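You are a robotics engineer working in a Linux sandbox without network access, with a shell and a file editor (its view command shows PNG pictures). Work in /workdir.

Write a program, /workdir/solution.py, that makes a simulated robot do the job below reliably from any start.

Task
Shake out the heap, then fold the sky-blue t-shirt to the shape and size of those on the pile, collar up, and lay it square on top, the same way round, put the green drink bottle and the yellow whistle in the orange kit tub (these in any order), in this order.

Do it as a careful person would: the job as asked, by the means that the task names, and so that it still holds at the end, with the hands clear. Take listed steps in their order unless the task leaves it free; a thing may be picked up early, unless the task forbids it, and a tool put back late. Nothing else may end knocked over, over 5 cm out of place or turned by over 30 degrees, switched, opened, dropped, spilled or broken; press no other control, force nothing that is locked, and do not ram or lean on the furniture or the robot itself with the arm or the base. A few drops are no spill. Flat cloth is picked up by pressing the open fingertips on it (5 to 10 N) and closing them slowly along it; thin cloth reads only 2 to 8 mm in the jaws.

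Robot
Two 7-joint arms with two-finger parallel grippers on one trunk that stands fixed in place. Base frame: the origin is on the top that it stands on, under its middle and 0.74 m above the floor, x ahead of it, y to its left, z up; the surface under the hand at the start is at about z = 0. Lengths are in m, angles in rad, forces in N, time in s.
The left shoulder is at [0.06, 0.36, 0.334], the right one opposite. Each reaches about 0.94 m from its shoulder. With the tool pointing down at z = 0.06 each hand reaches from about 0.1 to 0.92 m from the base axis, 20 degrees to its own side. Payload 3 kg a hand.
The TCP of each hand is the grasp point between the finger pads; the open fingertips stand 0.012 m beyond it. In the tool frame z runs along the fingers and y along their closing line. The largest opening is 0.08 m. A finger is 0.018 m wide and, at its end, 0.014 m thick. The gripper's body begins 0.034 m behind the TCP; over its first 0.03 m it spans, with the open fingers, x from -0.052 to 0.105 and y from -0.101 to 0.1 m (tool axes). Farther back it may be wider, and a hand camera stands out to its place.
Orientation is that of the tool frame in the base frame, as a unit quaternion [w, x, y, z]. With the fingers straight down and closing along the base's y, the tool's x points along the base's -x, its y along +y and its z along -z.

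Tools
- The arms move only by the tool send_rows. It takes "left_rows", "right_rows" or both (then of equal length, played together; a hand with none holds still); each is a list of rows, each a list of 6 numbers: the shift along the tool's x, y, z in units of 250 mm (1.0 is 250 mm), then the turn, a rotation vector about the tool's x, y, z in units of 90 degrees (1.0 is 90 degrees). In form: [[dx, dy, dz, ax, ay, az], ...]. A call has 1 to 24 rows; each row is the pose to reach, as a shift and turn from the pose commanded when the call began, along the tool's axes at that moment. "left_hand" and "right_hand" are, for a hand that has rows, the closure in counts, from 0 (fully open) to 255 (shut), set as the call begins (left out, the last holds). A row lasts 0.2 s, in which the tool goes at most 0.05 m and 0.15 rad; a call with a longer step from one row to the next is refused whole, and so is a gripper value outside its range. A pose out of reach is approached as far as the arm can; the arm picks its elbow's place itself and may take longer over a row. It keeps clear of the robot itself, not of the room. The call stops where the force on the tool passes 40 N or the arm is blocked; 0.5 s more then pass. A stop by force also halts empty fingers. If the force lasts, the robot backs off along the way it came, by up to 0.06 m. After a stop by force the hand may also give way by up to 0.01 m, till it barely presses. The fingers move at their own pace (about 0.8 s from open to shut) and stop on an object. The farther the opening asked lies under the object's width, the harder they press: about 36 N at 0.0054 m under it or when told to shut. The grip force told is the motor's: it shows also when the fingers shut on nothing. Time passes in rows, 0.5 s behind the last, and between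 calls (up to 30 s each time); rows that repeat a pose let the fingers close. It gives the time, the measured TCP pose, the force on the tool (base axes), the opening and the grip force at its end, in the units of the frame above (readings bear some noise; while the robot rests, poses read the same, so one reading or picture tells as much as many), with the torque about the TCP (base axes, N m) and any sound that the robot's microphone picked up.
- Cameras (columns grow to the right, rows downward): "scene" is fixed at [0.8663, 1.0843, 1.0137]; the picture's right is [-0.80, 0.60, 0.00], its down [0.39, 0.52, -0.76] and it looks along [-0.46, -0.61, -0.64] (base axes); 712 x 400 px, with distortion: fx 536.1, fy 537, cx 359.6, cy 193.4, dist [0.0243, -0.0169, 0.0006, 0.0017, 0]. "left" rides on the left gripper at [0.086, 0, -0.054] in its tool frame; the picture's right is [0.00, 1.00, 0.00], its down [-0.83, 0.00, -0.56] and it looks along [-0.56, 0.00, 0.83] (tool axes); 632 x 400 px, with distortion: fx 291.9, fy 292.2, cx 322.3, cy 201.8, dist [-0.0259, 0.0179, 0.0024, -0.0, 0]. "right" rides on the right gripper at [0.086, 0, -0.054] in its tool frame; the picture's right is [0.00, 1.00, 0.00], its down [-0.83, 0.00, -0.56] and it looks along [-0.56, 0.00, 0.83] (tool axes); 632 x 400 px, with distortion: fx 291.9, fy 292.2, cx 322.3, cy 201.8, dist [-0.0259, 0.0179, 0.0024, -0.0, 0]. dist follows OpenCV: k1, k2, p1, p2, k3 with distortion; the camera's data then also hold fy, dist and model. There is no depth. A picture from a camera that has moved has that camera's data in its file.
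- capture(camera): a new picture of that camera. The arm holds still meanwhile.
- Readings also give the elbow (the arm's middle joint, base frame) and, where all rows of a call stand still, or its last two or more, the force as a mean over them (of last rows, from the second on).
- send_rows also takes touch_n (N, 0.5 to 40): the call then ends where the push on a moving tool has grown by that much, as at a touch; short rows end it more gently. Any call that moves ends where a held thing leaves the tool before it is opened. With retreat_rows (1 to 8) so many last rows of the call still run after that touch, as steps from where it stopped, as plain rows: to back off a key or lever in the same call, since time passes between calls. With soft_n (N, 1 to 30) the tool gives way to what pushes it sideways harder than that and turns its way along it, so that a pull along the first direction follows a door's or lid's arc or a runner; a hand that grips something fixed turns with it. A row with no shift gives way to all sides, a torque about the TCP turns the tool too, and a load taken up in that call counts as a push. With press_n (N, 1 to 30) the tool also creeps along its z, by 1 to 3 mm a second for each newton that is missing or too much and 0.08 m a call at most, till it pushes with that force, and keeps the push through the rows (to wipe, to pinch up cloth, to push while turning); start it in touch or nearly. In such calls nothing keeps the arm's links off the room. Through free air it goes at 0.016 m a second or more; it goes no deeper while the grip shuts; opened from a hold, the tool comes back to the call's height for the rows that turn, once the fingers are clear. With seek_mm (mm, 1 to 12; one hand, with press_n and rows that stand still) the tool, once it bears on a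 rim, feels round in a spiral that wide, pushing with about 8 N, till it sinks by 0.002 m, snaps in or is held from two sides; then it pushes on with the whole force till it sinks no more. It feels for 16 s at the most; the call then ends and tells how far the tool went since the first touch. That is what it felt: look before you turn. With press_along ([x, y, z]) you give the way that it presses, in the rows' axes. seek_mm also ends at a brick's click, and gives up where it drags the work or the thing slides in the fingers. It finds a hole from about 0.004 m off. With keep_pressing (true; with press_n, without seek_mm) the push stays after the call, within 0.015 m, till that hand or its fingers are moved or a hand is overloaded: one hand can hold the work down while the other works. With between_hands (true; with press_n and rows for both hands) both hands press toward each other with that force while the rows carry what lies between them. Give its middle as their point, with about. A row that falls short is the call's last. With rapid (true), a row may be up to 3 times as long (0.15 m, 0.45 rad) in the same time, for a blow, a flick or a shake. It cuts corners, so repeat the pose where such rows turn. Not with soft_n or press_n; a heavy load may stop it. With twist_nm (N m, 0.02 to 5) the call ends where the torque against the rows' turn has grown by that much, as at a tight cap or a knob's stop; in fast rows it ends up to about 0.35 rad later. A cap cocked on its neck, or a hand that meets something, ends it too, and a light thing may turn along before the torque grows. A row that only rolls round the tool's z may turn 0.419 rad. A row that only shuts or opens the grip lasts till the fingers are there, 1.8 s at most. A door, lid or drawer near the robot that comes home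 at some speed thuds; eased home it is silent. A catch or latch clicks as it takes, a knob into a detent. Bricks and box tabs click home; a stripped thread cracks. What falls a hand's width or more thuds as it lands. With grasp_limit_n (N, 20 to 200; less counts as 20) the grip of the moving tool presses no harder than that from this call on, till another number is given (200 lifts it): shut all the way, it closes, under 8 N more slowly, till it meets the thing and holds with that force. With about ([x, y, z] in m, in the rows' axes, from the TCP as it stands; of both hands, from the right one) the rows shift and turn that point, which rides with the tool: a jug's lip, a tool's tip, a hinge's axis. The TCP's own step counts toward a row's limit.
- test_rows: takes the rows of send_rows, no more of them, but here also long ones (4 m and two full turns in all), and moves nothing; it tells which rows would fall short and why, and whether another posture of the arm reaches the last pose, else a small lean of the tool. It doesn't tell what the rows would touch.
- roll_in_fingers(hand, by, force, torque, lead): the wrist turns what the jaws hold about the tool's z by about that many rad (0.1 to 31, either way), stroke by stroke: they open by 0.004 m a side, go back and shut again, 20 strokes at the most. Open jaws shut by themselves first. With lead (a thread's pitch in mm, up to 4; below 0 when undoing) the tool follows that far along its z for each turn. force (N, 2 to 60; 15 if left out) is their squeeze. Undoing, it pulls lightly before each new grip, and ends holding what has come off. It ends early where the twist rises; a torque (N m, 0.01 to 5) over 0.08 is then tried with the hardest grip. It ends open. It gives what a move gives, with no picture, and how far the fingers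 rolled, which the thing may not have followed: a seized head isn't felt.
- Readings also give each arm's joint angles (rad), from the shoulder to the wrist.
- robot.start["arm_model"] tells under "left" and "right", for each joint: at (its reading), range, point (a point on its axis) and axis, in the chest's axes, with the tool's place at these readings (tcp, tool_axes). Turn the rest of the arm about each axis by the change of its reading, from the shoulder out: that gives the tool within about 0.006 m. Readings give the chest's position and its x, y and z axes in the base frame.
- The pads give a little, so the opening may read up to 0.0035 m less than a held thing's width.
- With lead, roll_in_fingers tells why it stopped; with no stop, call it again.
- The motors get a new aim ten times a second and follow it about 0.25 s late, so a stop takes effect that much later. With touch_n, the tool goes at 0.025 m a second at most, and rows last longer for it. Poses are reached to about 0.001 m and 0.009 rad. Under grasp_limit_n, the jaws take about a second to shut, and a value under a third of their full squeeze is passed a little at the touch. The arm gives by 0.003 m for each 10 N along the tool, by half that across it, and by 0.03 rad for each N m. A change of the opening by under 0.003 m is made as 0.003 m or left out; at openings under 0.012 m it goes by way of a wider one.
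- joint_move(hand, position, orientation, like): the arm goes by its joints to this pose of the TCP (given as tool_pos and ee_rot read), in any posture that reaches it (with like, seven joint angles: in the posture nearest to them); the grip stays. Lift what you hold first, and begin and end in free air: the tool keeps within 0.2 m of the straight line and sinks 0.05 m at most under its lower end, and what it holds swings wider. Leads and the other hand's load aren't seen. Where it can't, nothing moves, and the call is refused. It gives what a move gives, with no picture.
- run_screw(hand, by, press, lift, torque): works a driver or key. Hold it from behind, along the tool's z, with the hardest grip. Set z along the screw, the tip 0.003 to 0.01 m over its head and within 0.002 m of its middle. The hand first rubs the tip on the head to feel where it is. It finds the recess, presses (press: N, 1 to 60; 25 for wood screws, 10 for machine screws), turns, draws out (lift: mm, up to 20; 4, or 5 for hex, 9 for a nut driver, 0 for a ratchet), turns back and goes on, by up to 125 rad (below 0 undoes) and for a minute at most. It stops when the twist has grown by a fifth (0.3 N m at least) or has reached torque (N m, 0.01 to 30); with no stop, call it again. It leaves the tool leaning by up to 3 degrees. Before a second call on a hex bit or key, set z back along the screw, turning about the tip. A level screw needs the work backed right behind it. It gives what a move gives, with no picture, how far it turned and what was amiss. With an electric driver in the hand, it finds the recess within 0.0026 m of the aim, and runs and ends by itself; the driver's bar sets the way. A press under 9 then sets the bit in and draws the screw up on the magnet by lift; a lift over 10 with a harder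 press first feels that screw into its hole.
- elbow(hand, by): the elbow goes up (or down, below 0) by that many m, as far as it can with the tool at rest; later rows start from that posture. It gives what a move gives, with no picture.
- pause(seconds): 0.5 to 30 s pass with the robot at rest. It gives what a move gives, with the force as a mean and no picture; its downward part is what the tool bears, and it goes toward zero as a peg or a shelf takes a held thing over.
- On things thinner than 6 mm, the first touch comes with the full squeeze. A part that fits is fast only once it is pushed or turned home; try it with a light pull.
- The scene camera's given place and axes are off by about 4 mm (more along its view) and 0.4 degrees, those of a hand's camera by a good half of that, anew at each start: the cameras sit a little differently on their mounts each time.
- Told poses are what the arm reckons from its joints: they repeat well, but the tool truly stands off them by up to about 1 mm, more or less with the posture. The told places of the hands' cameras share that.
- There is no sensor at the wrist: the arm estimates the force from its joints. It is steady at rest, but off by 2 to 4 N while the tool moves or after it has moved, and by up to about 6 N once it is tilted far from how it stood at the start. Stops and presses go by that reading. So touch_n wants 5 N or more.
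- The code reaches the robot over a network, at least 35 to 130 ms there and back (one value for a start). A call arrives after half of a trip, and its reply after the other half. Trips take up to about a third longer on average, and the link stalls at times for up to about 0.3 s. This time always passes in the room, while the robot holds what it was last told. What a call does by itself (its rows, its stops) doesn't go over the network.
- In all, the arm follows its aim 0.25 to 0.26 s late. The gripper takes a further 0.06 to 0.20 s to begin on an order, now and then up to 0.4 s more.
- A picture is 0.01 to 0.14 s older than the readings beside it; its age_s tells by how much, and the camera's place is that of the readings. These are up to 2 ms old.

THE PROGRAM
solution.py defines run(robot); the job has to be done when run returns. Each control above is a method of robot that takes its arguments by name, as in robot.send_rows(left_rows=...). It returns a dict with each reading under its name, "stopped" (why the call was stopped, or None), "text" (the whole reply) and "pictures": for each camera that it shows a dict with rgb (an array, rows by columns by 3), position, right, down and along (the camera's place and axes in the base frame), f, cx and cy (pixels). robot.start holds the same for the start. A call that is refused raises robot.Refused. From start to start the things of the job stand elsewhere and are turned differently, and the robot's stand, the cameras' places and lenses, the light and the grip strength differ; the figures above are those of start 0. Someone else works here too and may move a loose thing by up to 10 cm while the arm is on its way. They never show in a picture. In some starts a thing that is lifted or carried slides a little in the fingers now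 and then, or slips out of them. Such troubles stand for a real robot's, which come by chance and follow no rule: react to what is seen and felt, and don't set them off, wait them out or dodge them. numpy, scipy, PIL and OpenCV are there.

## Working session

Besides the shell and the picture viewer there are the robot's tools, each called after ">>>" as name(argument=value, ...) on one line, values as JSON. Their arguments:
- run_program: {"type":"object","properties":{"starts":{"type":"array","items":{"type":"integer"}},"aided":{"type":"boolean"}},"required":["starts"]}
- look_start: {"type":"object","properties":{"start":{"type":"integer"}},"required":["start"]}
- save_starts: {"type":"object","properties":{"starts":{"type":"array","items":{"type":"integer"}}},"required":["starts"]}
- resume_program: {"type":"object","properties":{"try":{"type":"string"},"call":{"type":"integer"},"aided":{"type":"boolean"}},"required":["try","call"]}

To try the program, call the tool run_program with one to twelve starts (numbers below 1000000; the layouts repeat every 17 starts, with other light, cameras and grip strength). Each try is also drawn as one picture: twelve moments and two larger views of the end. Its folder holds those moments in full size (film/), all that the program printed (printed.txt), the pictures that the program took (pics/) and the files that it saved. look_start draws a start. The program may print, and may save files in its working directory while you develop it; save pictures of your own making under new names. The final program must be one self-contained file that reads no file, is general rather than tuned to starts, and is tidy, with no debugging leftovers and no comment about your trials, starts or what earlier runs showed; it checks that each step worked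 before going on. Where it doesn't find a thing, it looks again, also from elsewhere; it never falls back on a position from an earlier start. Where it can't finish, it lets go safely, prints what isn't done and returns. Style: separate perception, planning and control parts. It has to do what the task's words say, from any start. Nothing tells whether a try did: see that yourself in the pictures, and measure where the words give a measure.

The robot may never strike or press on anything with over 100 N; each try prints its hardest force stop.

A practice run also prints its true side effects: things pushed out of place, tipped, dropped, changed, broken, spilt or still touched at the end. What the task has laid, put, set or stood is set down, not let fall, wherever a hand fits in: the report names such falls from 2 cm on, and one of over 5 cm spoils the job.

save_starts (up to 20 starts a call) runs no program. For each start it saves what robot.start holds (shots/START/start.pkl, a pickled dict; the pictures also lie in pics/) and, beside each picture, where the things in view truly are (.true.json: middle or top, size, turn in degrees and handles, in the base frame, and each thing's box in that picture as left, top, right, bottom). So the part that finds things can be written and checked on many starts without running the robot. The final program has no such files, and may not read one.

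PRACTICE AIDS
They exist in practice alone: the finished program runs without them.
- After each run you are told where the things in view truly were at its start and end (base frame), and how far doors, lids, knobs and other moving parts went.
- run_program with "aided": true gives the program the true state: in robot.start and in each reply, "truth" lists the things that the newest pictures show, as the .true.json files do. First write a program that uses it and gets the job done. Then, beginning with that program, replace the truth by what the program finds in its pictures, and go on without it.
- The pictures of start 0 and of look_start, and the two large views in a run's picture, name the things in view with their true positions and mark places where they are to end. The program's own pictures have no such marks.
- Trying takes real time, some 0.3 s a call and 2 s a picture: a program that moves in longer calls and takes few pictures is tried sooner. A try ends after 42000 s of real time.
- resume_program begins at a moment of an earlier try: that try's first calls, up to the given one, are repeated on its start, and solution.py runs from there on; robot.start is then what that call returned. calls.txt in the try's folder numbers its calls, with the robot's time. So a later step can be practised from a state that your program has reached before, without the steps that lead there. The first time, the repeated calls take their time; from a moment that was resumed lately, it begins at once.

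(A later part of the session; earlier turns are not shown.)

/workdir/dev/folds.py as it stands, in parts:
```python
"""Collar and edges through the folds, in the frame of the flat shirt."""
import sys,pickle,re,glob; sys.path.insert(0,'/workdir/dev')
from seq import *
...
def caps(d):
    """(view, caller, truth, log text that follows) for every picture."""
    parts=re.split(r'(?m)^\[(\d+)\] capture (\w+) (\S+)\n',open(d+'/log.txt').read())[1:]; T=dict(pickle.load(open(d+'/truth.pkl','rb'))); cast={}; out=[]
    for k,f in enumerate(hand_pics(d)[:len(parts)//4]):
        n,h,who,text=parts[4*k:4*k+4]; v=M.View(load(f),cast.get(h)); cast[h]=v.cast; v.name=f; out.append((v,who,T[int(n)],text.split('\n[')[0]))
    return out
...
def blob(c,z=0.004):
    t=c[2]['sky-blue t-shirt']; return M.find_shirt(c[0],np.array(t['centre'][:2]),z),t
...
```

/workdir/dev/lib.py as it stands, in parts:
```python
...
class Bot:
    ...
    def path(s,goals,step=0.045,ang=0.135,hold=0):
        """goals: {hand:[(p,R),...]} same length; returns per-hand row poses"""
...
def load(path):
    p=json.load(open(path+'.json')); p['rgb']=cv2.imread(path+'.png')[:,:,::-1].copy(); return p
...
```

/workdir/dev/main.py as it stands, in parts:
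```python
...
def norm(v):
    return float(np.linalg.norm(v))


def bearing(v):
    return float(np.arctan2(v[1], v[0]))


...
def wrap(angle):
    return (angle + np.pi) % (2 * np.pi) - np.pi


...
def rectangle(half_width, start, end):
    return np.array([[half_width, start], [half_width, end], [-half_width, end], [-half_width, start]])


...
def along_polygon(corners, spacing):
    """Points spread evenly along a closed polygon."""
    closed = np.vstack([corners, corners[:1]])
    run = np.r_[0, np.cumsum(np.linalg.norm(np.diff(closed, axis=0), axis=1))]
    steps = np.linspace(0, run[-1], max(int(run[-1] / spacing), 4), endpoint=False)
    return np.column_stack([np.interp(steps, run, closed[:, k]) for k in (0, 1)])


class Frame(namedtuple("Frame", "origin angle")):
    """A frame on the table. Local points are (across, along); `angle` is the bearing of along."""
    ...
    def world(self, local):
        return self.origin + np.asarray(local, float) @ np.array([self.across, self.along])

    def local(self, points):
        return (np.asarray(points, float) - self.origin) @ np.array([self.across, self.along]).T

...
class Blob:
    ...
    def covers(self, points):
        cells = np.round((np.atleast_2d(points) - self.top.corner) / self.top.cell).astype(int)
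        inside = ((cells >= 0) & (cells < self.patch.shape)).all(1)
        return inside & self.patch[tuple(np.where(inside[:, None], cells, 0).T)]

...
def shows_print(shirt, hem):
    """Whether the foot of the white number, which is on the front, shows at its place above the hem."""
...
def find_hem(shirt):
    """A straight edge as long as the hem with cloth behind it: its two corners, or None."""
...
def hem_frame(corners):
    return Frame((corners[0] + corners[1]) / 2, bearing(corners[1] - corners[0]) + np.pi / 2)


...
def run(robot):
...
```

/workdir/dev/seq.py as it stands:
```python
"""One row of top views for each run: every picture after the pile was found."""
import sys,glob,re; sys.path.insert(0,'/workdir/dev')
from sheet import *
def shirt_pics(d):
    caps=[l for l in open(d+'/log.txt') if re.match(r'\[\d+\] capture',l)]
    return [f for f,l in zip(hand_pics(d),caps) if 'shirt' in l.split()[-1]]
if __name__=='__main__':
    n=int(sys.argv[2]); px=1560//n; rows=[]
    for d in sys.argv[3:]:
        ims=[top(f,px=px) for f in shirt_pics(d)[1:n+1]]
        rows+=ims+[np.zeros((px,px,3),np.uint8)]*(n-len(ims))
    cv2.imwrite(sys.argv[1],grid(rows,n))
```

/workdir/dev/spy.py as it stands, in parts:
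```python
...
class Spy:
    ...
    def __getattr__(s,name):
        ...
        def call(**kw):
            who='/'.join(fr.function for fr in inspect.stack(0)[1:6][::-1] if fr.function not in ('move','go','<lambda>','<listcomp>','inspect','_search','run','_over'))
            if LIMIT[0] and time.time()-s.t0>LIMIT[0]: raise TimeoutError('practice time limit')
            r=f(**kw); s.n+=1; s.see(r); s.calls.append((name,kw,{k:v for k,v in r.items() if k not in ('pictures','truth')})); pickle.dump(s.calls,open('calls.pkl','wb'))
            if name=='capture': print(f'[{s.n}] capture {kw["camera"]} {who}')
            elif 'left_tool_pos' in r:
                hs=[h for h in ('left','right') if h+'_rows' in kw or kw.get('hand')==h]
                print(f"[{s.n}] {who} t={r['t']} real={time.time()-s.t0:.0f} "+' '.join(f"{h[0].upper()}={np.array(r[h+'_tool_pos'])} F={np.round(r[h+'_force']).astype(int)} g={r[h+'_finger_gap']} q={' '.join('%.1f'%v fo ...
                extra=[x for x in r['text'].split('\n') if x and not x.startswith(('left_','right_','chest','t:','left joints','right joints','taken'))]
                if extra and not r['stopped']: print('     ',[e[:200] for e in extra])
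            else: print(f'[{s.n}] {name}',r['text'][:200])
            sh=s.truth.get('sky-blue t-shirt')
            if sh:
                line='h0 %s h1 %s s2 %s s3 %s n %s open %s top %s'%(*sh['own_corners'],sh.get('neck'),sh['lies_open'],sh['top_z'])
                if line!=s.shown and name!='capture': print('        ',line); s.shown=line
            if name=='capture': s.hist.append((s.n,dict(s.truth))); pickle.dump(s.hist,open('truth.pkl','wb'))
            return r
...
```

```bash
cd /workdir; cat > dev/t_flat.py <<'E'
import sys; sys.path.insert(0,'/workdir/dev')
from folds import *
from main import *
import os
if os.path.exists('/workdir/dev/flat.pkl') and len(sys.argv)<2: D=pickle.load(open('/workdir/dev/flat.pkl','rb'))
else:
  D=[]
  for d in sorted(sum((glob.glob(f'/workdir/runs/{r}_start*') for r in sys.argv[1:]),[])):
    try: C=caps(d)
    except Exception as e: continue
    for c in C:
        if 'find_hem [' in c[3] and 'shirt' in c[1]:
            b,t=blob(c,0.003)
            if b is None: continue
            h=find_hem(b)
            if h is None or shows_print(b,hem_frame(h)): continue
            b.top=None if False else b.top
            for a in ('red','blue','light','seen','xy'): delattr(b.top,a)
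            D.append((c[0].name[14:].replace('/pics',''),b,t,h,'fit_flat_shirt F' in c[3]))
  pickle.dump(D,open('/workdir/dev/flat.pkl','wb'))
NECK=np.array([[0.115,0.414],[0.055,0.435],[0.04,0.427],[0.02,0.421]])
line=np.vstack([NECK,NECK[::-1]*[-1,1]]); run=np.r_[0,np.cumsum(np.linalg.norm(np.diff(line,axis=0),axis=1))]
model=np.column_stack([np.interp(np.linspace(0,run[-1],50),run,line[:,k]) for k in (0,1)])-[0,0.435]
P=[]
for name,b,t,h,ok in D:
    hem=hem_frame(h); tree=cKDTree(b.outline)
    f=lambda q: tree.query(Frame(q[:2],q[2]).world(model))[0]
    fits=[least_squares(f,np.r_[hem.world([u,0.43]),hem.angle],loss='soft_l1',f_scale=0.004,x_scale=[1,1,5],diff_step=1e-3,max_nfev=25) for u in (-.04,-.02,0,.02,.04)]
    best=min(fits,key=lambda f:f.cost); N=Frame(best.x[:2],best.x[2]); ax=Frame(hem.origin,bearing(N.origin-hem.origin))
    cov=[b.covers(ax.world(along_polygon(rectangle(w,0.015,0.37),0.01))).mean() for w in (0.125,0.14)]
    print(name,int(ok),'open %.2f hem %.3f misfit %.4f len %.3f skew %.2f %.2f'%(t['lies_open'],norm(h[0]-h[1]),np.mean(f(best.x)),norm(N.origin-hem.origin),wrap(ax.angle-hem.angle),wrap(N.angle-ax.angle)),'cov',np.round(cov,2),'err',N.local(t['neck'][:2]))
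    if ok and np.mean(f(best.x))<0.003: P.append(N.local(b.outline))
P=np.vstack(P); P=P[P[:,1]>-0.08]
print([(round(u,3),round(float(np.median(P[np.abs(np.abs(P[:,0])-u)<0.003,1])),4)) for u in np.arange(0,0.15,0.01)])
E
python3 dev/t_flat.py 010 013 017
```

```text
010_start1/044_left 0 open 0.64 hem 0.312 misfit 0.0042 len 0.280 skew 0.03 -0.03 cov [0.63 0.62] err [-0.001 -0.14 ]
010_start1/056_left 1 open 0.91 hem 0.312 misfit 0.0032 len 0.399 skew -0.15 0.04 cov [0.97 0.89] err [-0.068 -0.034]
010_start10/084_right 0 open 0.59 hem 0.311 misfit 0.0036 len 0.296 skew 0.41 -0.34 cov [0.4  0.35] err [ 0.081 -0.129]
010_start12/041_right 0 open 0.65 hem 0.315 misfit 0.0037 len 0.309 skew 0.44 -0.40 cov [0.37 0.35] err [ 0.119 -0.137]
010_start12/064_right 1 open 0.93 hem 0.316 misfit 0.0028 len 0.407 skew 0.18 -0.07 cov [0.98 0.88] err [ 0.053 -0.023]
010_start13/076_left 0 open 0.41 hem 0.364 misfit 0.0045 len 0.209 skew 0.17 -0.20 cov [0.36 0.33] err [ 0.144 -0.058]
010_start16/055_right 0 open 0.87 hem 0.295 misfit 0.0028 len 0.396 skew 0.08 -0.07 cov [0.98 0.95] err [ 0.012 -0.009]
010_start16/063_left 0 open 0.88 hem 0.306 misfit 0.0027 len 0.394 skew 0.07 -0.08 cov [0.98 0.96] err [ 0.011 -0.008]
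010_start16/073_right 1 open 0.94 hem 0.308 misfit 0.0046 len 0.424 skew -0.01 -0.06 cov [1. 1.] err [-0.005 -0.008]
010_start2/042_right 0 open 0.64 hem 0.320 misfit 0.0040 len 0.314 skew 0.45 -0.38 cov [0.38 0.34] err [ 0.115 -0.147]
010_start2/059_right 1 open 0.93 hem 0.319 misfit 0.0035 len 0.406 skew 0.18 -0.12 cov [1.   0.89] err [ 0.05 -0.03]
010_start3/042_left 0 open 0.63 hem 0.315 misfit 0.0047 len 0.280 skew -0.05 0.11 cov [0.63 0.62] err [-0.029 -0.141]
010_start3/053_right 1 open 0.90 hem 0.302 misfit 0.0031 len 0.400 skew -0.12 0.03 cov [0.93 0.87] err [-0.057 -0.013]
010_start5/071_right 0 open 0.63 hem 0.316 misfit 0.0033 len 0.307 skew 0.42 -0.41 cov [0.4  0.35] err [ 0.112 -0.149]
010_start5/178_left 0 open 0.45 hem 0.310 misfit 0.0049 len 0.011 skew 1.24 -1.25 cov [0.24 0.21] err [0.006 0.13 ]
010_start6/041_right 0 open 0.64 hem 0.314 misfit 0.0031 len 0.307 skew 0.43 -0.38 cov [0.39 0.34] err [ 0.123 -0.137]
010_start6/049_right 0 open 0.64 hem 0.316 misfit 0.0031 len 0.304 skew 0.43 -0.38 cov [0.38 0.34] err [ 0.121 -0.136]
010_start6/072_left 1 open 0.92 hem 0.320 misfit 0.0039 len 0.415 skew 0.00 -0.09 cov [1. 1.] err [-0.003 -0.01 ]
010_start7/067_left 1 open 0.87 hem 0.306 misfit 0.0026 len 0.402 skew 0.18 -0.09 cov [0.88 0.76] err [ 0.054 -0.033]
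010_start8/046_right 0 open 0.64 hem 0.316 misfit 0.0035 len 0.304 skew 0.42 -0.41 cov [0.38 0.35] err [ 0.114 -0.14 ]
010_start8/066_right 1 open 0.90 hem 0.314 misfit 0.0030 len 0.403 skew 0.20 -0.16 cov [0.93 0.8 ] err [ 0.064 -0.031]
013_start0/086_left 0 open 0.72 hem 0.318 misfit 0.0041 len 0.354 skew 0.07 0.02 cov [0.63 0.57] err [-0.101 -0.306]
013_start0/098_left 0 open 0.82 hem 0.312 misfit 0.0032 len 0.346 skew 0.28 -3.13 cov [0.64 0.56] err [-0.12   0.013]
013_start0/108_left 1 open 0.93 hem 0.313 misfit 0.0042 len 0.423 skew -0.01 -0.01 cov [1. 1.] err [-0.012 -0.014]
013_start0/118_left 1 open 0.91 hem 0.314 misfit 0.0041 len 0.417 skew 0.00 0.02 cov [1. 1.] err [-0.005 -0.013]
013_start0/127_left 1 open 0.91 hem 0.303 misfit 0.0043 len 0.425 skew -0.03 -0.03 cov [1. 1.] err [-0.007 -0.013]
013_start0/137_left 1 open 0.92 hem 0.315 misfit 0.0041 len 0.422 skew 0.01 -0.02 cov [1. 1.] err [-0.003 -0.014]
013_start0/149_left 1 open 0.91 hem 0.317 misfit 0.0037 len 0.419 skew 0.06 -0.01 cov [1. 1.] err [-0.006 -0.014]
013_start1/045_left 0 open 0.63 hem 0.311 misfit 0.0038 len 0.280 skew 0.01 -0.01 cov [0.63 0.62] err [-0.01  -0.135]
013_start1/056_left 1 open 0.96 hem 0.312 misfit 0.0042 len 0.427 skew -0.02 -0.08 cov [1. 1.] err [-0.009 -0.007]
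013_start10/055_right 0 open 0.69 hem 0.311 misfit 0.0043 len 0.297 skew 0.03 -0.01 cov [0.65 0.64] err [-0.011 -0.116]
013_start10/067_right 1 open 0.94 hem 0.307 misfit 0.0047 len 0.418 skew 0.03 -0.05 cov [1. 1.] err [-0.005 -0.006]
013_start10/079_right 1 open 0.93 hem 0.312 misfit 0.0045 len 0.417 skew 0.01 -0.05 cov [1. 1.] err [-0.005 -0.006]
013_start10/089_right 0 open 0.91 hem 0.311 misfit 0.0044 len 0.413 skew -0.03 -0.06 cov [1. 1.] err [-0.004 -0.006]
013_start10/100_right 0 open 0.90 hem 0.309 misfit 0.0046 len 0.414 skew -0.00 -0.04 cov [1. 1.] err [-0.003 -0.007]
013_start10/110_right 0 open 0.91 hem 0.316 misfit 0.0044 len 0.411 skew -0.00 -0.04 cov [1. 1.] err [-0.    -0.007]
013_start10/120_right 0 open 0.91 hem 0.313 misfit 0.0043 len 0.413 skew -0.01 -0.04 cov [1. 1.] err [ 0.002 -0.007]
013_start10/130_right 0 open 0.91 hem 0.315 misfit 0.0043 len 0.412 skew -0.01 -0.06 cov [1. 1.] err [ 0.001 -0.007]
013_start11/055_right 0 open 0.64 hem 0.318 misfit 0.0040 len 0.291 skew -0.14 0.15 cov [0.61 0.55] err [-0.087 -0.129]
013_start11/066_right 1 open 0.96 hem 0.311 misfit 0.0046 len 0.432 skew 0.02 -0.07 cov [1. 1.] err [-0.007 -0.01 ]
013_start15/072_left 0 open 0.60 hem 0.273 misfit 0.0067 len 0.330 skew 0.07 -0.35 cov [0.39 0.34] err [ 0.194 -0.295]
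013_start15/084_left 0 open 0.84 hem 0.307 misfit 0.0043 len 0.050 skew -1.95 -1.14 cov [0.21 0.2 ] err [ 0.046 -0.414]
013_start15/095_left 1 open 0.94 hem 0.310 misfit 0.0048 len 0.431 skew -0.00 -0.07 cov [1. 1.] err [-0.007 -0.006]
013_start2/045_right 0 open 0.64 hem 0.309 misfit 0.0038 len 0.279 skew -0.00 0.02 cov [0.63 0.62] err [-0.018 -0.132]
013_start2/057_right 1 open 0.96 hem 0.315 misfit 0.0039 len 0.437 skew 0.02 0.01 cov [1. 1.] err [ 0.003 -0.009]
013_start3/055_right 1 open 0.99 hem 0.308 misfit 0.0054 len 0.430 skew -0.02 -0.09 cov [1. 1.] err [-0.025 -0.01 ]
013_start4/054_right 0 open 0.63 hem 0.310 misfit 0.0040 len 0.290 skew -0.13 0.07 cov [0.64 0.55] err [-0.055 -0.131]
013_start4/065_right 0 open 0.93 hem 0.310 misfit 0.0047 len 0.412 skew 0.03 -0.01 cov [1. 1.] err [ 0.016 -0.01 ]
013_start4/079_right 0 open 0.90 hem 0.316 misfit 0.0046 len 0.402 skew 0.00 -0.02 cov [1.   0.98] err [ 0.012 -0.01 ]
013_start4/089_right 0 open 0.88 hem 0.313 misfit 0.0043 len 0.398 skew 0.05 -0.04 cov [0.98 0.96] err [-0.    -0.011]
013_start4/102_right 0 open 0.86 hem 0.321 misfit 0.0043 len 0.380 skew 0.04 -0.05 cov [0.88 0.86] err [-0.003 -0.011]
013_start4/112_right 0 open 0.83 hem 0.323 misfit 0.0043 len 0.370 skew 0.05 -0.04 cov [0.76 0.75] err [ 0.004 -0.012]
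013_start4/122_right 0 open 0.81 hem 0.321 misfit 0.0041 len 0.361 skew 0.08 -0.03 cov [0.72 0.71] err [ 0.006 -0.012]
013_start4/132_right 0 open 0.79 hem 0.321 misfit 0.0043 len 0.351 skew 0.09 -0.03 cov [0.7  0.69] err [ 0.006 -0.013]
013_start5/056_right 1 open 0.95 hem 0.323 misfit 0.0057 len 0.412 skew -0.02 -0.07 cov [1. 1.] err [-0.016 -0.005]
013_start6/060_right 0 open 0.64 hem 0.315 misfit 0.0040 len 0.282 skew -0.00 0.01 cov [0.63 0.62] err [-0.011 -0.131]
013_start6/072_right 1 open 0.99 hem 0.313 misfit 0.0041 len 0.435 skew -0.00 -0.01 cov [1. 1.] err [-0.008 -0.007]
013_start7/044_left 0 open 0.66 hem 0.319 misfit 0.0044 len 0.301 skew -0.18 0.27 cov [0.61 0.53] err [-0.057 -0.124]
013_start7/055_left 1 open 0.96 hem 0.316 misfit 0.0040 len 0.434 skew -0.02 0.01 cov [1. 1.] err [-0.    -0.011]
013_start9/060_left 0 open 0.64 hem 0.311 misfit 0.0041 len 0.284 skew 0.11 -0.13 cov [0.64 0.57] err [ 0.008 -0.118]
013_start9/076_right 1 open 0.91 hem 0.298 misfit 0.0047 len 0.423 skew -0.01 -0.06 cov [1. 1.] err [-0.004 -0.006]
017_start0/088_left 0 open 0.79 hem 0.294 misfit 0.0049 len 0.390 skew -0.02 -0.30 cov [0.87 0.76] err [-0.02  -0.013]
017_start0/100_left 0 open 0.83 hem 0.286 misfit 0.0035 len 0.393 skew -0.16 -0.18 cov [0.72 0.68] err [-0.13  -0.041]
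017_start0/112_left 0 open 0.84 hem 0.290 misfit 0.0038 len 0.399 skew -0.17 -0.16 cov [0.76 0.72] err [-0.123 -0.037]
017_start0/122_left 0 open 0.84 hem 0.281 misfit 0.0043 len 0.404 skew -0.17 -0.17 cov [0.77 0.68] err [-0.123 -0.039]
017_start0/132_left 0 open 0.85 hem 0.283 misfit 0.0046 len 0.407 skew -0.17 -0.18 cov [0.76 0.69] err [-0.114 -0.038]
017_start0/141_left 0 open 0.87 hem 0.284 misfit 0.0048 len 0.406 skew -0.20 -0.20 cov [0.76 0.66] err [-0.13  -0.045]
017_start0/153_left 0 open 0.86 hem 0.291 misfit 0.0040 len 0.403 skew -0.18 -0.20 cov [0.77 0.69] err [-0.119 -0.039]
017_start0/162_left 0 open 0.86 hem 0.295 misfit 0.0044 len 0.404 skew -0.21 -0.18 cov [0.74 0.66] err [-0.119 -0.041]
017_start0/172_left 0 open 0.86 hem 0.294 misfit 0.0047 len 0.403 skew -0.22 -0.21 cov [0.73 0.67] err [-0.122 -0.043]
017_start1/058_left 0 open 0.72 hem 0.307 misfit 0.0038 len 0.349 skew -0.22 0.47 cov [0.67 0.6 ] err [-0.065 -0.102]
017_start1/070_left 1 open 0.93 hem 0.308 misfit 0.0048 len 0.430 skew 0.03 0.00 cov [1. 1.] err [ 0.005 -0.008]
017_start10/090_right 0 open 0.79 hem 0.311 misfit 0.0053 len 0.388 skew 0.29 -0.02 cov [0.69 0.59] err [ 0.122 -0.051]
017_start10/101_right 1 open 0.91 hem 0.295 misfit 0.0045 len 0.429 skew 0.04 -0.03 cov [1. 1.] err [ 0.002 -0.007]
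017_start12/059_right 0 open 0.83 hem 0.306 misfit 0.0043 len 0.384 skew -0.08 -0.42 cov [0.86 0.84] err [-0.047 -0.016]
017_start12/070_right 1 open 0.92 hem 0.316 misfit 0.0053 len 0.430 skew 0.00 -0.07 cov [1. 1.] err [-0.01  -0.007]
017_start15/074_left 0 open 0.73 hem 0.316 misfit 0.0040 len 0.316 skew 0.09 0.00 cov [0.68 0.61] err [ 0.023 -0.108]
017_start15/085_left 1 open 0.93 hem 0.316 misfit 0.0043 len 0.432 skew -0.00 0.01 cov [1. 1.] err [-0.001 -0.004]
017_start2/060_right 0 open 0.76 hem 0.319 misfit 0.0037 len 0.363 skew 0.17 -0.38 cov [0.74 0.65] err [ 0.028 -0.089]
017_start2/074_right 1 open 0.95 hem 0.320 misfit 0.0049 len 0.437 skew 0.01 -0.03 cov [1. 1.] err [-0.005 -0.011]
017_start3/075_left 0 open 0.73 hem 0.301 misfit 0.0035 len 0.362 skew 0.19 -0.39 cov [0.71 0.57] err [ 0.024 -0.082]
017_start3/086_right 1 open 0.95 hem 0.316 misfit 0.0044 len 0.433 skew 0.02 0.02 cov [1. 1.] err [-0.004 -0.011]
017_start4/069_right 0 open 0.81 hem 0.317 misfit 0.0029 len 0.381 skew -0.01 -0.11 cov [0.89 0.85] err [-0.026 -0.   ]
017_start4/080_right 1 open 0.94 hem 0.314 misfit 0.0055 len 0.423 skew -0.02 -0.08 cov [1. 1.] err [-0.023  0.001]
017_start5/047_right 0 open 0.61 hem 0.314 misfit 0.0050 len 0.277 skew -0.11 0.18 cov [0.62 0.61] err [-0.052 -0.134]
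017_start6/056_left 0 open 0.75 hem 0.306 misfit 0.0032 len 0.367 skew 0.13 -0.34 cov [0.79 0.69] err [ 0.014 -0.086]
017_start6/068_right 1 open 0.90 hem 0.317 misfit 0.0060 len 0.430 skew -0.03 -0.06 cov [1. 1.] err [-0.013 -0.008]
017_start7/057_left 0 open 0.69 hem 0.314 misfit 0.0035 len 0.342 skew -0.18 0.44 cov [0.65 0.57] err [-0.059 -0.102]
017_start7/069_left 1 open 0.93 hem 0.317 misfit 0.0047 len 0.435 skew -0.01 -0.02 cov [1. 1.] err [ 0.003 -0.008]
017_start9/106_left 0 open 0.72 hem 0.315 misfit 0.0057 len 0.343 skew 0.24 -0.28 cov [0.5  0.46] err [ 0.026 -0.055]
017_start9/116_left 0 open 0.89 hem 0.306 misfit 0.0058 len 0.427 skew -0.02 -0.09 cov [1. 1.] err [-0.02  -0.006]
017_start9/128_left 0 open 0.88 hem 0.295 misfit 0.0053 len 0.432 skew 0.01 -0.07 cov [1. 1.] err [-0.015 -0.008]
017_start9/138_left 0 open 0.88 hem 0.302 misfit 0.0054 len 0.431 skew -0.02 -0.05 cov [1. 1.] err [-0.017 -0.007]
017_start9/148_left 0 open 0.89 hem 0.292 misfit 0.0054 len 0.434 skew -0.02 -0.06 cov [1. 1.] err [-0.014 -0.008]
017_start9/159_left 0 open 0.88 hem 0.293 misfit 0.0052 len 0.432 skew -0.00 -0.05 cov [1. 1.] err [-0.011 -0.008]
017_start9/168_left 0 open 0.88 hem 0.284 misfit 0.0051 len 0.427 skew 0.00 -0.06 cov [1. 1.] err [-0.014 -0.009]
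017_start9/178_left 0 open 0.86 hem 0.272 misfit 0.0052 len 0.428 skew 0.02 -0.10 cov [1. 1.] err [-0.016 -0.008]
017_start9/187_left 0 open 0.88 hem 0.291 misfit 0.0049 len 0.423 skew -0.02 -0.05 cov [1. 1.] err [-0.014 -0.009]
[(np.float64(0.0), -0.0118), (np.float64(0.01), -0.0113), (np.float64(0.02), -0.0117), (np.float64(0.03), -0.01), (np.float64(0.04), -0.0079), (np.float64(0.05), -0.0066), (np.float64(0.06), -0.0069), (np.float64(0.07), -0.0076), (np.float64(0.08), -0.0087), (np.float64(0.09), -0.0107), (np.float64(0.1), -0.0155), (np.float64(0.11), -0.0179), (np.float64(0.12), -0.0422), (np.float64(0.13), -0.0199), (np.float64(0.14), -0.0215)]
```

```bash
cd /workdir/dev; wc -l src/*.py; cat src/0_head.py src/1_perception.py
```

```text
  131 src/0_head.py
  319 src/1_perception.py
   77 src/2_map.py
   84 src/3_kit.py
  452 src/4_planning.py
  271 src/5_control.py
  358 src/6_job.py
 1692 total
"""Shake out and fold a t-shirt, lay it on the pile, and pack the kit tub.

Parts: geometry, perception (hand cameras), planning, control, and the job itself.
Lengths are in m and angles in rad, in the base frame unless noted otherwise.
"""
from collections import namedtuple
from copy import copy

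import cv2
import numpy as np
from scipy import ndimage
from scipy.optimize import least_squares
from scipy.spatial import cKDTree
from scipy.spatial.transform import Rotation

# --- The robot ---
HANDS = ("left", "right")
SIDE = {"left": 1.0, "right": -1.0}
SHOULDER = {"left": np.array([0.06, 0.36]), "right": np.array([0.06, -0.36])}
SHOULDER_Z = 0.334
REACH = (0.29, 0.79)        # from the shoulder's axis, fingers straight down
SHOULDER_ROOM = 0.24        # what a wrist keeps from the other shoulder's axis
TRUNK_ROOM = 0.14           # ... and from the trunk's
NARROWEST = 0.076           # half the least distance of two hands that face each other
FULL_GAP = 0.08
TIP = 0.012                 # the fingertips stand this far beyond the TCP
CAMERA_PLACE = np.array([0.086, 0.0, -0.054])
CAMERA_TILT = np.arctan2(0.56, 0.83)
# The hand's body from above, as discs: (along the heading, along the closing line, radius).
HAND_BODY = np.array([[0, -0.08, 0.03], [0, -0.04, 0.032], [0, 0.04, 0.032], [0, 0.08, 0.03],
                      [0.028, 0, 0.028], [-0.045, 0, 0.025], [-0.082, 0, 0.026]])

# --- The things ---
LAYER = 0.0022              # thickness of the cloth
HEM_HALF = 0.1625
SHIRT_LENGTH = 0.435
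# One half of the flat shirt: (across, along from the hem to the collar).
SHIRT_HALF = np.array([[HEM_HALF, 0.0], [0.162, 0.25], [0.2, 0.245], [0.238, 0.335],
                       [0.15, 0.402], [0.055, SHIRT_LENGTH], [0.02, 0.42]])
SHIRT_OUTLINE = np.vstack([SHIRT_HALF, SHIRT_HALF[::-1] * [-1, 1]])
# ... and the part of it that has to be there for the shirt to count as flat.
SHIRT_BODY = np.array([[0.145, 0.012], [0.145, 0.25], [0.135, 0.37], [0.06, 0.408], [0.02, 0.39]])
CORNER_INSET = 0.013        # from a corner along the edge to the middle of the fingers
PILE_TOP = 0.05
PILE_BOARD = np.array([0.21, 0.25])
TUB_SIZE = np.array([0.12, 0.16])
TUB_RIM = 0.058
TUB_FLOOR = 0.012
BOARD_TOP = 0.008
BOTTLE_RADIUS = 0.027
BOTTLE_PROFILE = ((0.002, 0.026), (0.1, BOTTLE_RADIUS), (0.128, 0.02), (0.14, 0.006))   # (height, radius)
BOTTLE_MIDDLE, BOTTLE_CAP = 0.06, 0.124


class Trouble(Exception):
    """A step did not work and cannot be repeated."""


class Spoilt(Exception):
    """The shirt has to be spread out again."""


# =============================================================================
# Geometry
# =============================================================================

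def unit(v):
    return np.asarray(v, float) / max(np.linalg.norm(v), 1e-9)


def norm(v):
    return float(np.linalg.norm(v))


def bearing(v):
    return float(np.arctan2(v[1], v[0]))


def toward(angle):
    return np.array([np.cos(angle), np.sin(angle)])


def wrap(angle):
    return (angle + np.pi) % (2 * np.pi) - np.pi


def at(point, z):
    return np.array([point[0], point[1], z])


def other(hand):
    return "right" if hand == "left" else "left"


def rectangle(half_width, start, end):
    return np.array([[half_width, start], [half_width, end], [-half_width, end], [-half_width, start]])


def centred_rectangle(size):
    return rectangle(size[0] / 2, -size[1] / 2, size[1] / 2)


def along_polygon(corners, spacing):
    """Points spread evenly along a closed polygon."""
    closed = np.vstack([corners, corners[:1]])
    run = np.r_[0, np.cumsum(np.linalg.norm(np.diff(closed, axis=0), axis=1))]
    steps = np.linspace(0, run[-1], max(int(run[-1] / spacing), 4), endpoint=False)
    return np.column_stack([np.interp(steps, run, closed[:, k]) for k in (0, 1)])


class Frame(namedtuple("Frame", "origin angle")):
    """A frame on the table. Local points are (across, along); `angle` is the bearing of along."""

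    @property
    def along(self):
        return toward(self.angle)

    @property
    def across(self):
        return toward(self.angle - np.pi / 2)

    def world(self, local):
        return self.origin + np.asarray(local, float) @ np.array([self.across, self.along])

    def local(self, points):
        return (np.asarray(points, float) - self.origin) @ np.array([self.across, self.along]).T

    def shifted(self, across, along):
        return Frame(self.world([across, along]), self.angle)


# =============================================================================
# Perception
# =============================================================================

# Where the open fingers show in a hand camera (normalised image coordinates, right half).
FINGER_IN_VIEW = np.array([[0.31, 0.19], [0.66, 0.19], [1.2, 0.70], [1.2, 0.9], [0.45, 0.9], [0.31, 0.58]])

# Materials by log(R/G) and log(B/G), both relative to the table's colour.
MATERIALS = {
    "table": lambda r, b: (np.abs(r) < 0.09) & (np.abs(b) < 0.13) & (r + 0.6 * b < 0.095),
    "white": lambda r, b: (r + 0.6 * b > 0.11) & (r > 0) & (r < 0.2) & (b > 0.03) & (b < 0.32),
    "shirt": lambda r, b: (b - r > 0.36) & (r < -0.1) & (b > 0.1),
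    "wood": lambda r, b: (r > 0.1) & (r < 0.47) & (b < 0.05) & (b > -0.45),
    "orange": lambda r, b: (r > 0.47) & (b < -0.22),
    "yellow": lambda r, b: (r > 0.02) & (r < 0.40) & (b < -0.52),
    "green": lambda r, b: (r < -0.3) & (b < -0.25),
}


class View:
    """A picture of a hand camera, with the camera's model and its colour cast taken out."""

    def __init__(self, picture, cast=None):
        self.origin = np.array(picture["position"], float)
        u, _, vt = np.linalg.svd(np.array([picture[k] for k in ("right", "down", "along")], float))
        self.axes = u @ vt
        self.focal = np.array([picture["f"], picture.get("fy", picture["f"])])
        self.centre = np.array([picture["cx"], picture["cy"]])
        self.distortion = np.array(picture.get("dist", [0] * 5), float)
        self.rgb = cv2.GaussianBlur(np.asarray(picture["rgb"], np.float32), (0, 0), 0.8)
        clear = np.ones(self.rgb.shape[:2], np.uint8)
        for side in (-1, 1):
            cv2.fillPoly(clear, [np.int32(FINGER_IN_VIEW * [side, 1] * self.focal + self.centre)], 0)
        self.clear = clear
        self.cast = self._table_colour() if cast is None else cast

    def _table_colour(self):
        """The commonest colour of the surface in front of the robot, as log(R/G) and log(B/G)."""
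        top = TopView(self, (0.40, self.origin[1] / 2), (0.24, 0.32), 0.0, 0.006, cast=np.zeros(2))
        colours = np.column_stack([top.red[top.seen], top.blue[top.seen]])
        cast = np.median(colours, axis=0)
        for radius in (0.2, 0.08):
            cast = np.median(colours[np.linalg.norm(colours - cast, axis=1) < radius], axis=0)
        return cast

    def project(self, points):
        """Pixels of points; those behind the camera fall far outside the picture."""
        local = (np.asarray(points, float) - self.origin) @ self.axes.T
        x, y = (local[..., k] / np.maximum(local[..., 2], 1e-3) for k in (0, 1))
        k1, k2, p1, p2, k3 = self.distortion
        r2 = np.minimum(x * x + y * y, 2.5)
        gain = 1 + r2 * (k1 + r2 * (k2 + r2 * k3))
        bent = np.stack([x * gain + 2 * p1 * x * y + p2 * (r2 + 2 * x * x),
                         y * gain + p1 * (r2 + 2 * y * y) + 2 * p2 * x * y], -1)
        return np.where(local[..., 2:] > 0.01, bent * self.focal + self.centre, -1e4)

    def top(self, centre, half, z=0.0, cell=0.0015):
        return TopView(self, centre, (half, half), z, cell, self.cast)


class TopView:
    """A picture laid onto the level plane at height z; rows run along x, columns along y."""

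    def __init__(self, view, centre, half, z, cell, cast):
        self.cell, self.z = cell, z
        self.corner = np.asarray(centre, float)[:2] - half
        shape = np.round(2 * np.asarray(half) / cell).astype(int)
        self.xy = self.corner + cell * np.moveaxis(np.indices(shape), 0, -1)
        pixels = view.project(np.dstack([self.xy, np.full(shape, z)])).astype(np.float32)
        self.seen = cv2.remap(view.clear, pixels, None, cv2.INTER_NEAREST) > 0
        level = np.log(cv2.remap(view.rgb, pixels, None, cv2.INTER_LINEAR, borderMode=cv2.BORDER_REPLICATE) + 6)
        self.light = level[..., 1]
        self.red = level[..., 0] - self.light - cast[0]
        self.blue = level[..., 2] - self.light - cast[1]

    def mask(self, material):
        return MATERIALS[material](self.red, self.blue) & self.seen

    def blob(self, mask, least_area, bridge=0.0, smooth=0.003):
        """The mask's chief patch near the middle, with its holes filled; None if it is too small."""
        mask = mask.astype(np.uint8)
        for operation, size in ((cv2.MORPH_OPEN, smooth), (cv2.MORPH_CLOSE, bridge)):
            width = 2 * int(size / self.cell / 2) + 1
            mask = cv2.morphologyEx(mask, operation, cv2.getStructuringElement(cv2.MORPH_ELLIPSE, (width, width)))
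        labels, count = ndimage.label(mask)
        if count == 0:
            return None
        weight = 1 / (1 + (np.linalg.norm(self.xy - self.xy.mean((0, 1)), axis=-1) / 0.1) ** 4)
        patch = ndimage.binary_fill_holes(labels == 1 + np.argmax(np.bincount(labels.ravel(), weight.ravel())[1:]))
        return Blob(self, patch) if patch.sum() * self.cell ** 2 >= least_area else None


class Blob:
    """A patch of a top view, with its outline running counter-clockwise."""

    SPACING = 0.002

    def __init__(self, top, patch):
        self.top, self.patch = top, patch
        self.points = top.xy[patch]
        self.area = len(self.points) * top.cell ** 2
        self.centre = self.points.mean(0)
        contours, _ = cv2.findContours(patch.astype(np.uint8), cv2.RETR_EXTERNAL, cv2.CHAIN_APPROX_NONE)
        edge = top.corner + top.cell * max(contours, key=len)[:, 0, ::-1].astype(float)
        if cv2.contourArea(np.float32(edge), oriented=True) < 0:
            edge = edge[::-1]
        self.outline = along_polygon(ndimage.gaussian_filter1d(edge, 1.0, axis=0, mode="wrap"), self.SPACING)
        self.whole = not (patch & ~ndimage.binary_erosion(top.seen, iterations=2)).any()

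    def covers(self, points):
        cells = np.round((np.atleast_2d(points) - self.top.corner) / self.top.cell).astype(int)
        inside = ((cells >= 0) & (cells < self.patch.shape)).all(1)
        return inside & self.patch[tuple(np.where(inside[:, None], cells, 0).T)]

    def extreme(self, direction, near, radius):
        """The outline's outermost point in a direction, among those near a place."""
        distance = np.linalg.norm(self.outline - near, axis=1)
        close = self.outline[distance <= max(radius, distance.min())]
        return close[np.argmax(close @ direction)]

    def nearest_inside(self, point, depth):
        """The point nearest to a place, among those that lie at least that far inside the outline."""
        inner = self.top.xy[ndimage.distance_transform_edt(self.patch) * self.top.cell >= depth]
        return inner[np.argmin(np.linalg.norm(inner - point, axis=1))]

    def corners(self, arm=0.02, least_turn=0.6):
        """Convex corners of the outline: (index, turn, inward direction)."""
        n = int(arm / self.SPACING)
        back, ahead = (np.roll(self.outline, k, 0) - self.outline for k in (n, -n))
        turn = wrap(np.arctan2(ahead[:, 1], ahead[:, 0]) - np.arctan2(-back[:, 1], -back[:, 0]))
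        peaks = (turn > least_turn) & (turn == ndimage.maximum_filter1d(turn, 2 * n + 1, mode="wrap"))
        return [(i, turn[i], unit(unit(back[i]) + unit(ahead[i]))) for i in np.flatnonzero(peaks)]


Box = namedtuple("Box", "frame size")       # of a folded shirt: `along` points from the collar to the fold


def fit_outline(blob, polygon, guesses):
    """The frame that lays a polygon best onto a blob's outline, and the mean misfit."""
    model = along_polygon(polygon, 0.006)
    tree = cKDTree(blob.outline)

    def misfit(q):
        return tree.query(Frame(q[:2], q[2]).world(model))[0]

    fits = [least_squares(misfit, np.r_[g.origin, g.angle], loss="soft_l1", f_scale=0.004,
                          x_scale=[1, 1, 5], diff_step=1e-3, max_nfev=25) for g in guesses]
    best = min(fits, key=lambda f: f.cost)
    return Frame(best.x[:2], wrap(best.x[2])), float(np.mean(misfit(best.x)))


def fit_box(blob, angle):
    """The rectangle whose sides follow a blob's edges: its frame (at the middle) and its size."""
    for band in (0.03, 0.012, 0.008):
        local = Frame(blob.centre, angle).local(blob.outline)
        low, high = np.percentile(local, [12, 88], axis=0)
        slopes, weights, edges = [], [], np.array([low, high])
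        for k in (0, 1):
            inner = np.abs(local[:, 1 - k] - (low + high)[1 - k] / 2) < 0.42 * (high - low)[1 - k]
            for end in (0, 1):
                side = local[inner & (np.abs(local[:, k] - edges[end, k]) < band)]
                if len(side) > 10:
                    edges[end, k] = np.median(side[:, k])
                    slopes.append(np.polyfit(side[:, 1 - k], side[:, k], 1)[0] * (2 * k - 1))
                    weights.append(len(side) ** 2)
        middle = Frame(blob.centre, angle).world(edges.mean(0))
        angle += np.average(slopes, weights=weights) if slopes else 0.0
    return Frame(middle, wrap(angle)), edges[1] - edges[0]


def bounding_box(blob, angle):
    """Like `fit_box`, but round the blob's outermost points."""
    frame, _ = fit_box(blob, angle)
    low, high = np.percentile(frame.local(blob.outline), [1.5, 98.5], axis=0)
    return Box(frame.shifted(*(low + high) / 2), high - low)


def edge_point(blob, frame, axis, sign, level):
    """The outermost point of a blob along a frame's axis, where the other coordinate is `level`."""
    local = frame.local(blob.points)
    off = np.abs(local[:, 1 - axis] - level)
    row = local[off < off.min() + 0.004]
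    point = row.mean(0)
    point[axis] = sign * np.max(sign * row[:, axis])
    return frame.world(point)


def long_axis(blob):
    (_, _), (w, h), degrees = cv2.minAreaRect(np.float32(blob.outline))
    return np.radians(degrees) + (0 if w > h else np.pi / 2)


# --- The shirt ---

def find_shirt(view, near, z=0.003):
    top = view.top(near, 0.42, z)
    return top.blob(top.mask("shirt"), 0.008, bridge=0.006)


def shows_print(shirt, hem):
    """Whether the foot of the white number, which is on the front, shows at its place above the hem."""
    top = shirt.top
    across, along = np.moveaxis(hem.local(top.xy), -1, 0)
    zone = (np.abs(across) < 0.05) & (along > 0.16) & (along < 0.243)
    pale = zone & ~top.mask("shirt") & ~top.mask("table") & (top.light > np.median(top.light[shirt.patch]) + 0.1)
    return ndimage.binary_opening(pale, iterations=2).sum() * top.cell ** 2 > 1.5e-4


def farthest_corners(shirt):
    """The two sharp corners that lie farthest apart, each as (point, inward direction)."""
    corners = shirt.corners(0.014, 0.3)

    def merit(pair):
        (i, turn_i, _), (j, turn_j, _) = pair
        return norm(shirt.outline[i] - shirt.outline[j]) + 0.025 * (min(turn_i, 1.3) + min(turn_j, 1.3))

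    pair = max(((a, b) for k, a in enumerate(corners) for b in corners[:k]), key=merit)
    return [(shirt.outline[i], inward) for i, _, inward in pair]


def neighbouring_corners(shirt):
    """Two pairs of corners: each of the farthest two, with the corner that stands out most beside them."""
    ends = farthest_corners(shirt)
    line = Frame(ends[0][0], bearing(ends[1][0] - ends[0][0]))
    i, _, inward = max(shirt.corners(0.014, 0.3), key=lambda corner: abs(line.local(shirt.outline[corner[0]])[0]))
    ends.sort(key=lambda end: -norm(end[0] - shirt.outline[i]))
    return [[end, (shirt.outline[i], inward)] for end in ends]


def find_hem(shirt):
    """A straight edge as long as the hem with cloth behind it: its two corners, or None."""
    outline, count = shirt.outline, len(shirt.outline)
    corners = {i for arm in (0.03, 0.05) for i, _, _ in shirt.corners(arm, 0.65)}
    best, best_merit = None, 0.0
    for i in corners:
        for j in corners:
            length = norm(outline[j] - outline[i])
            if not 0.27 < length < 0.36:
                continue
            edge = Frame((outline[i] + outline[j]) / 2, bearing(outline[j] - outline[i]) + np.pi / 2)
            bulge = np.abs(edge.local(outline[np.arange(i, i + (j - i) % count) % count])[:, 1]).max()
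            if bulge > 0.035:
                continue
            across, along = np.meshgrid(np.linspace(-0.13, 0.13, 9), np.linspace(0.04, 0.2, 7))
            filled = shirt.covers(edge.world(np.column_stack([across.ravel(), along.ravel()]))).mean()
            beside = shirt.covers(edge.world([[s * 0.2, v] for s in (-1, 1) for v in (0.03, 0.07, 0.11, 0.15)]))
            merit = 2 * filled - 0.6 * beside.mean() - 4 * bulge - 4 * abs(length - 2 * HEM_HALF) - 1.45
            if merit > best_merit:
                best, best_merit = (edge, outline[i], outline[j]), merit
    if best is None:
        return None
    edge = best[0]
    return [shirt.extreme(sign * edge.across - edge.along, corner, 0.03) for sign, corner in zip((-1, 1), best[1:])]


def hem_frame(corners):
    return Frame((corners[0] + corners[1]) / 2, bearing(corners[1] - corners[0]) + np.pi / 2)


def fit_flat_shirt(shirt, hem):
    """The frame of a shirt that lies flat, with its origin on the hem; None if it is not flat."""
    frame, misfit = fit_outline(shirt, SHIRT_OUTLINE, [hem])
    body = along_polygon(np.vstack([SHIRT_BODY, SHIRT_BODY[::-1] * [-1, 1]]), 0.01)
    collar_out = frame.local(shirt.outline)[:, 1].max() - frame.local(hem.origin)[1] > SHIRT_LENGTH - 0.017
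    return frame if misfit < 0.012 and collar_out and shirt.covers(frame.world(body)).mean() > 0.95 else None


def fit_folded_side(shirt, frame, across):
    """The frame, shifted and turned so that the edge of the side folded in runs at `across`."""
    local = frame.local(shirt.outline)
    edge = local[(np.abs(local[:, 0] - across) < 0.045) & (local[:, 1] > 0.05) & (local[:, 1] < 0.36)]
    if len(edge) < 100:
        return None
    slope, offset = np.polyfit(edge[:, 1], edge[:, 0], 1)
    return Frame(frame.world([offset - across, 0]), frame.angle - slope)


def side_points(table, shirt, frame, side):
    """Where to take one side of the shirt: at its hem corner, and at the tip of its sleeve or as near as there is room."""
    corner = frame.local(shirt.extreme(side * frame.across - frame.along, frame.world([side * HEM_HALF, 0]), 0.06))
    tip = frame.local(shirt.extreme(side * frame.across + 0.2 * frame.along, frame.world([side * 0.2, 0.33]), 0.1))
    hem, sleeve = (edge_point(shirt, frame, 0, side, along) for along in (corner[1] + CORNER_INSET, tip[1] - CORNER_INSET))
    inward = sleeve - side * np.linspace(0, 0.04, 9)[:, None] * frame.across
    return hem, inward[np.argmax(np.minimum(table.room(table.finger_room, inward), 0.02))]


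def end_points(shirt, box):
    """Where two hands take the far end of a shirt whose sides are folded in."""
    return [edge_point(shirt, box.frame, 1, 1, side * max(box.size[0] / 2 - 0.017, NARROWEST)) for side in (-1, 1)]


# --- The pile ---

PILE_SHADE = np.array([0.006, 0.008])       # the rounded, shaded rim that does not show as white

def white_patch(top):
    """White cloth that lies on a wooden board."""
    bases = np.min([np.linalg.norm(top.xy - s, axis=-1) for s in SHOULDER.values()], axis=0) < 0.1
    pale = top.mask("white") & ~bases & (top.light > np.median(top.light[top.mask("table")]) - 0.1)
    return top.blob(pale, 0.012, bridge=0.008, smooth=0.009)


def find_pile(view, near):
    """The top shirt of the pile, if it is wholly in view."""
    blob = white_patch(view.top(near, 0.24, PILE_TOP - 0.012))
    if blob is None or not blob.whole:
        return None
    frame, size = bounding_box(blob, long_axis(blob))
    if not (0.15 < size[0] < 0.24 and 0.18 < size[1] < 0.29):
        return None
    # The neckline shows as a dark seam near one end.
    light = blob.top.light
    seams = np.maximum(cv2.GaussianBlur(light, (0, 0), 7) - cv2.GaussianBlur(light, (0, 0), 1.5), 0)
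    across, along = np.moveaxis(frame.local(blob.top.xy), -1, 0)
    middle = (np.abs(across) < 0.05) & ndimage.binary_erosion(blob.patch, iterations=4)
    darkness = [np.mean(seams[middle & (np.abs(along - end * (size[1] / 2 - 0.045)) < 0.035)] ** 2) for end in (-1, 1)]
    return Box(Frame(frame.origin, wrap(frame.angle + np.pi * (darkness[1] > darkness[0]))), size + PILE_SHADE)
```

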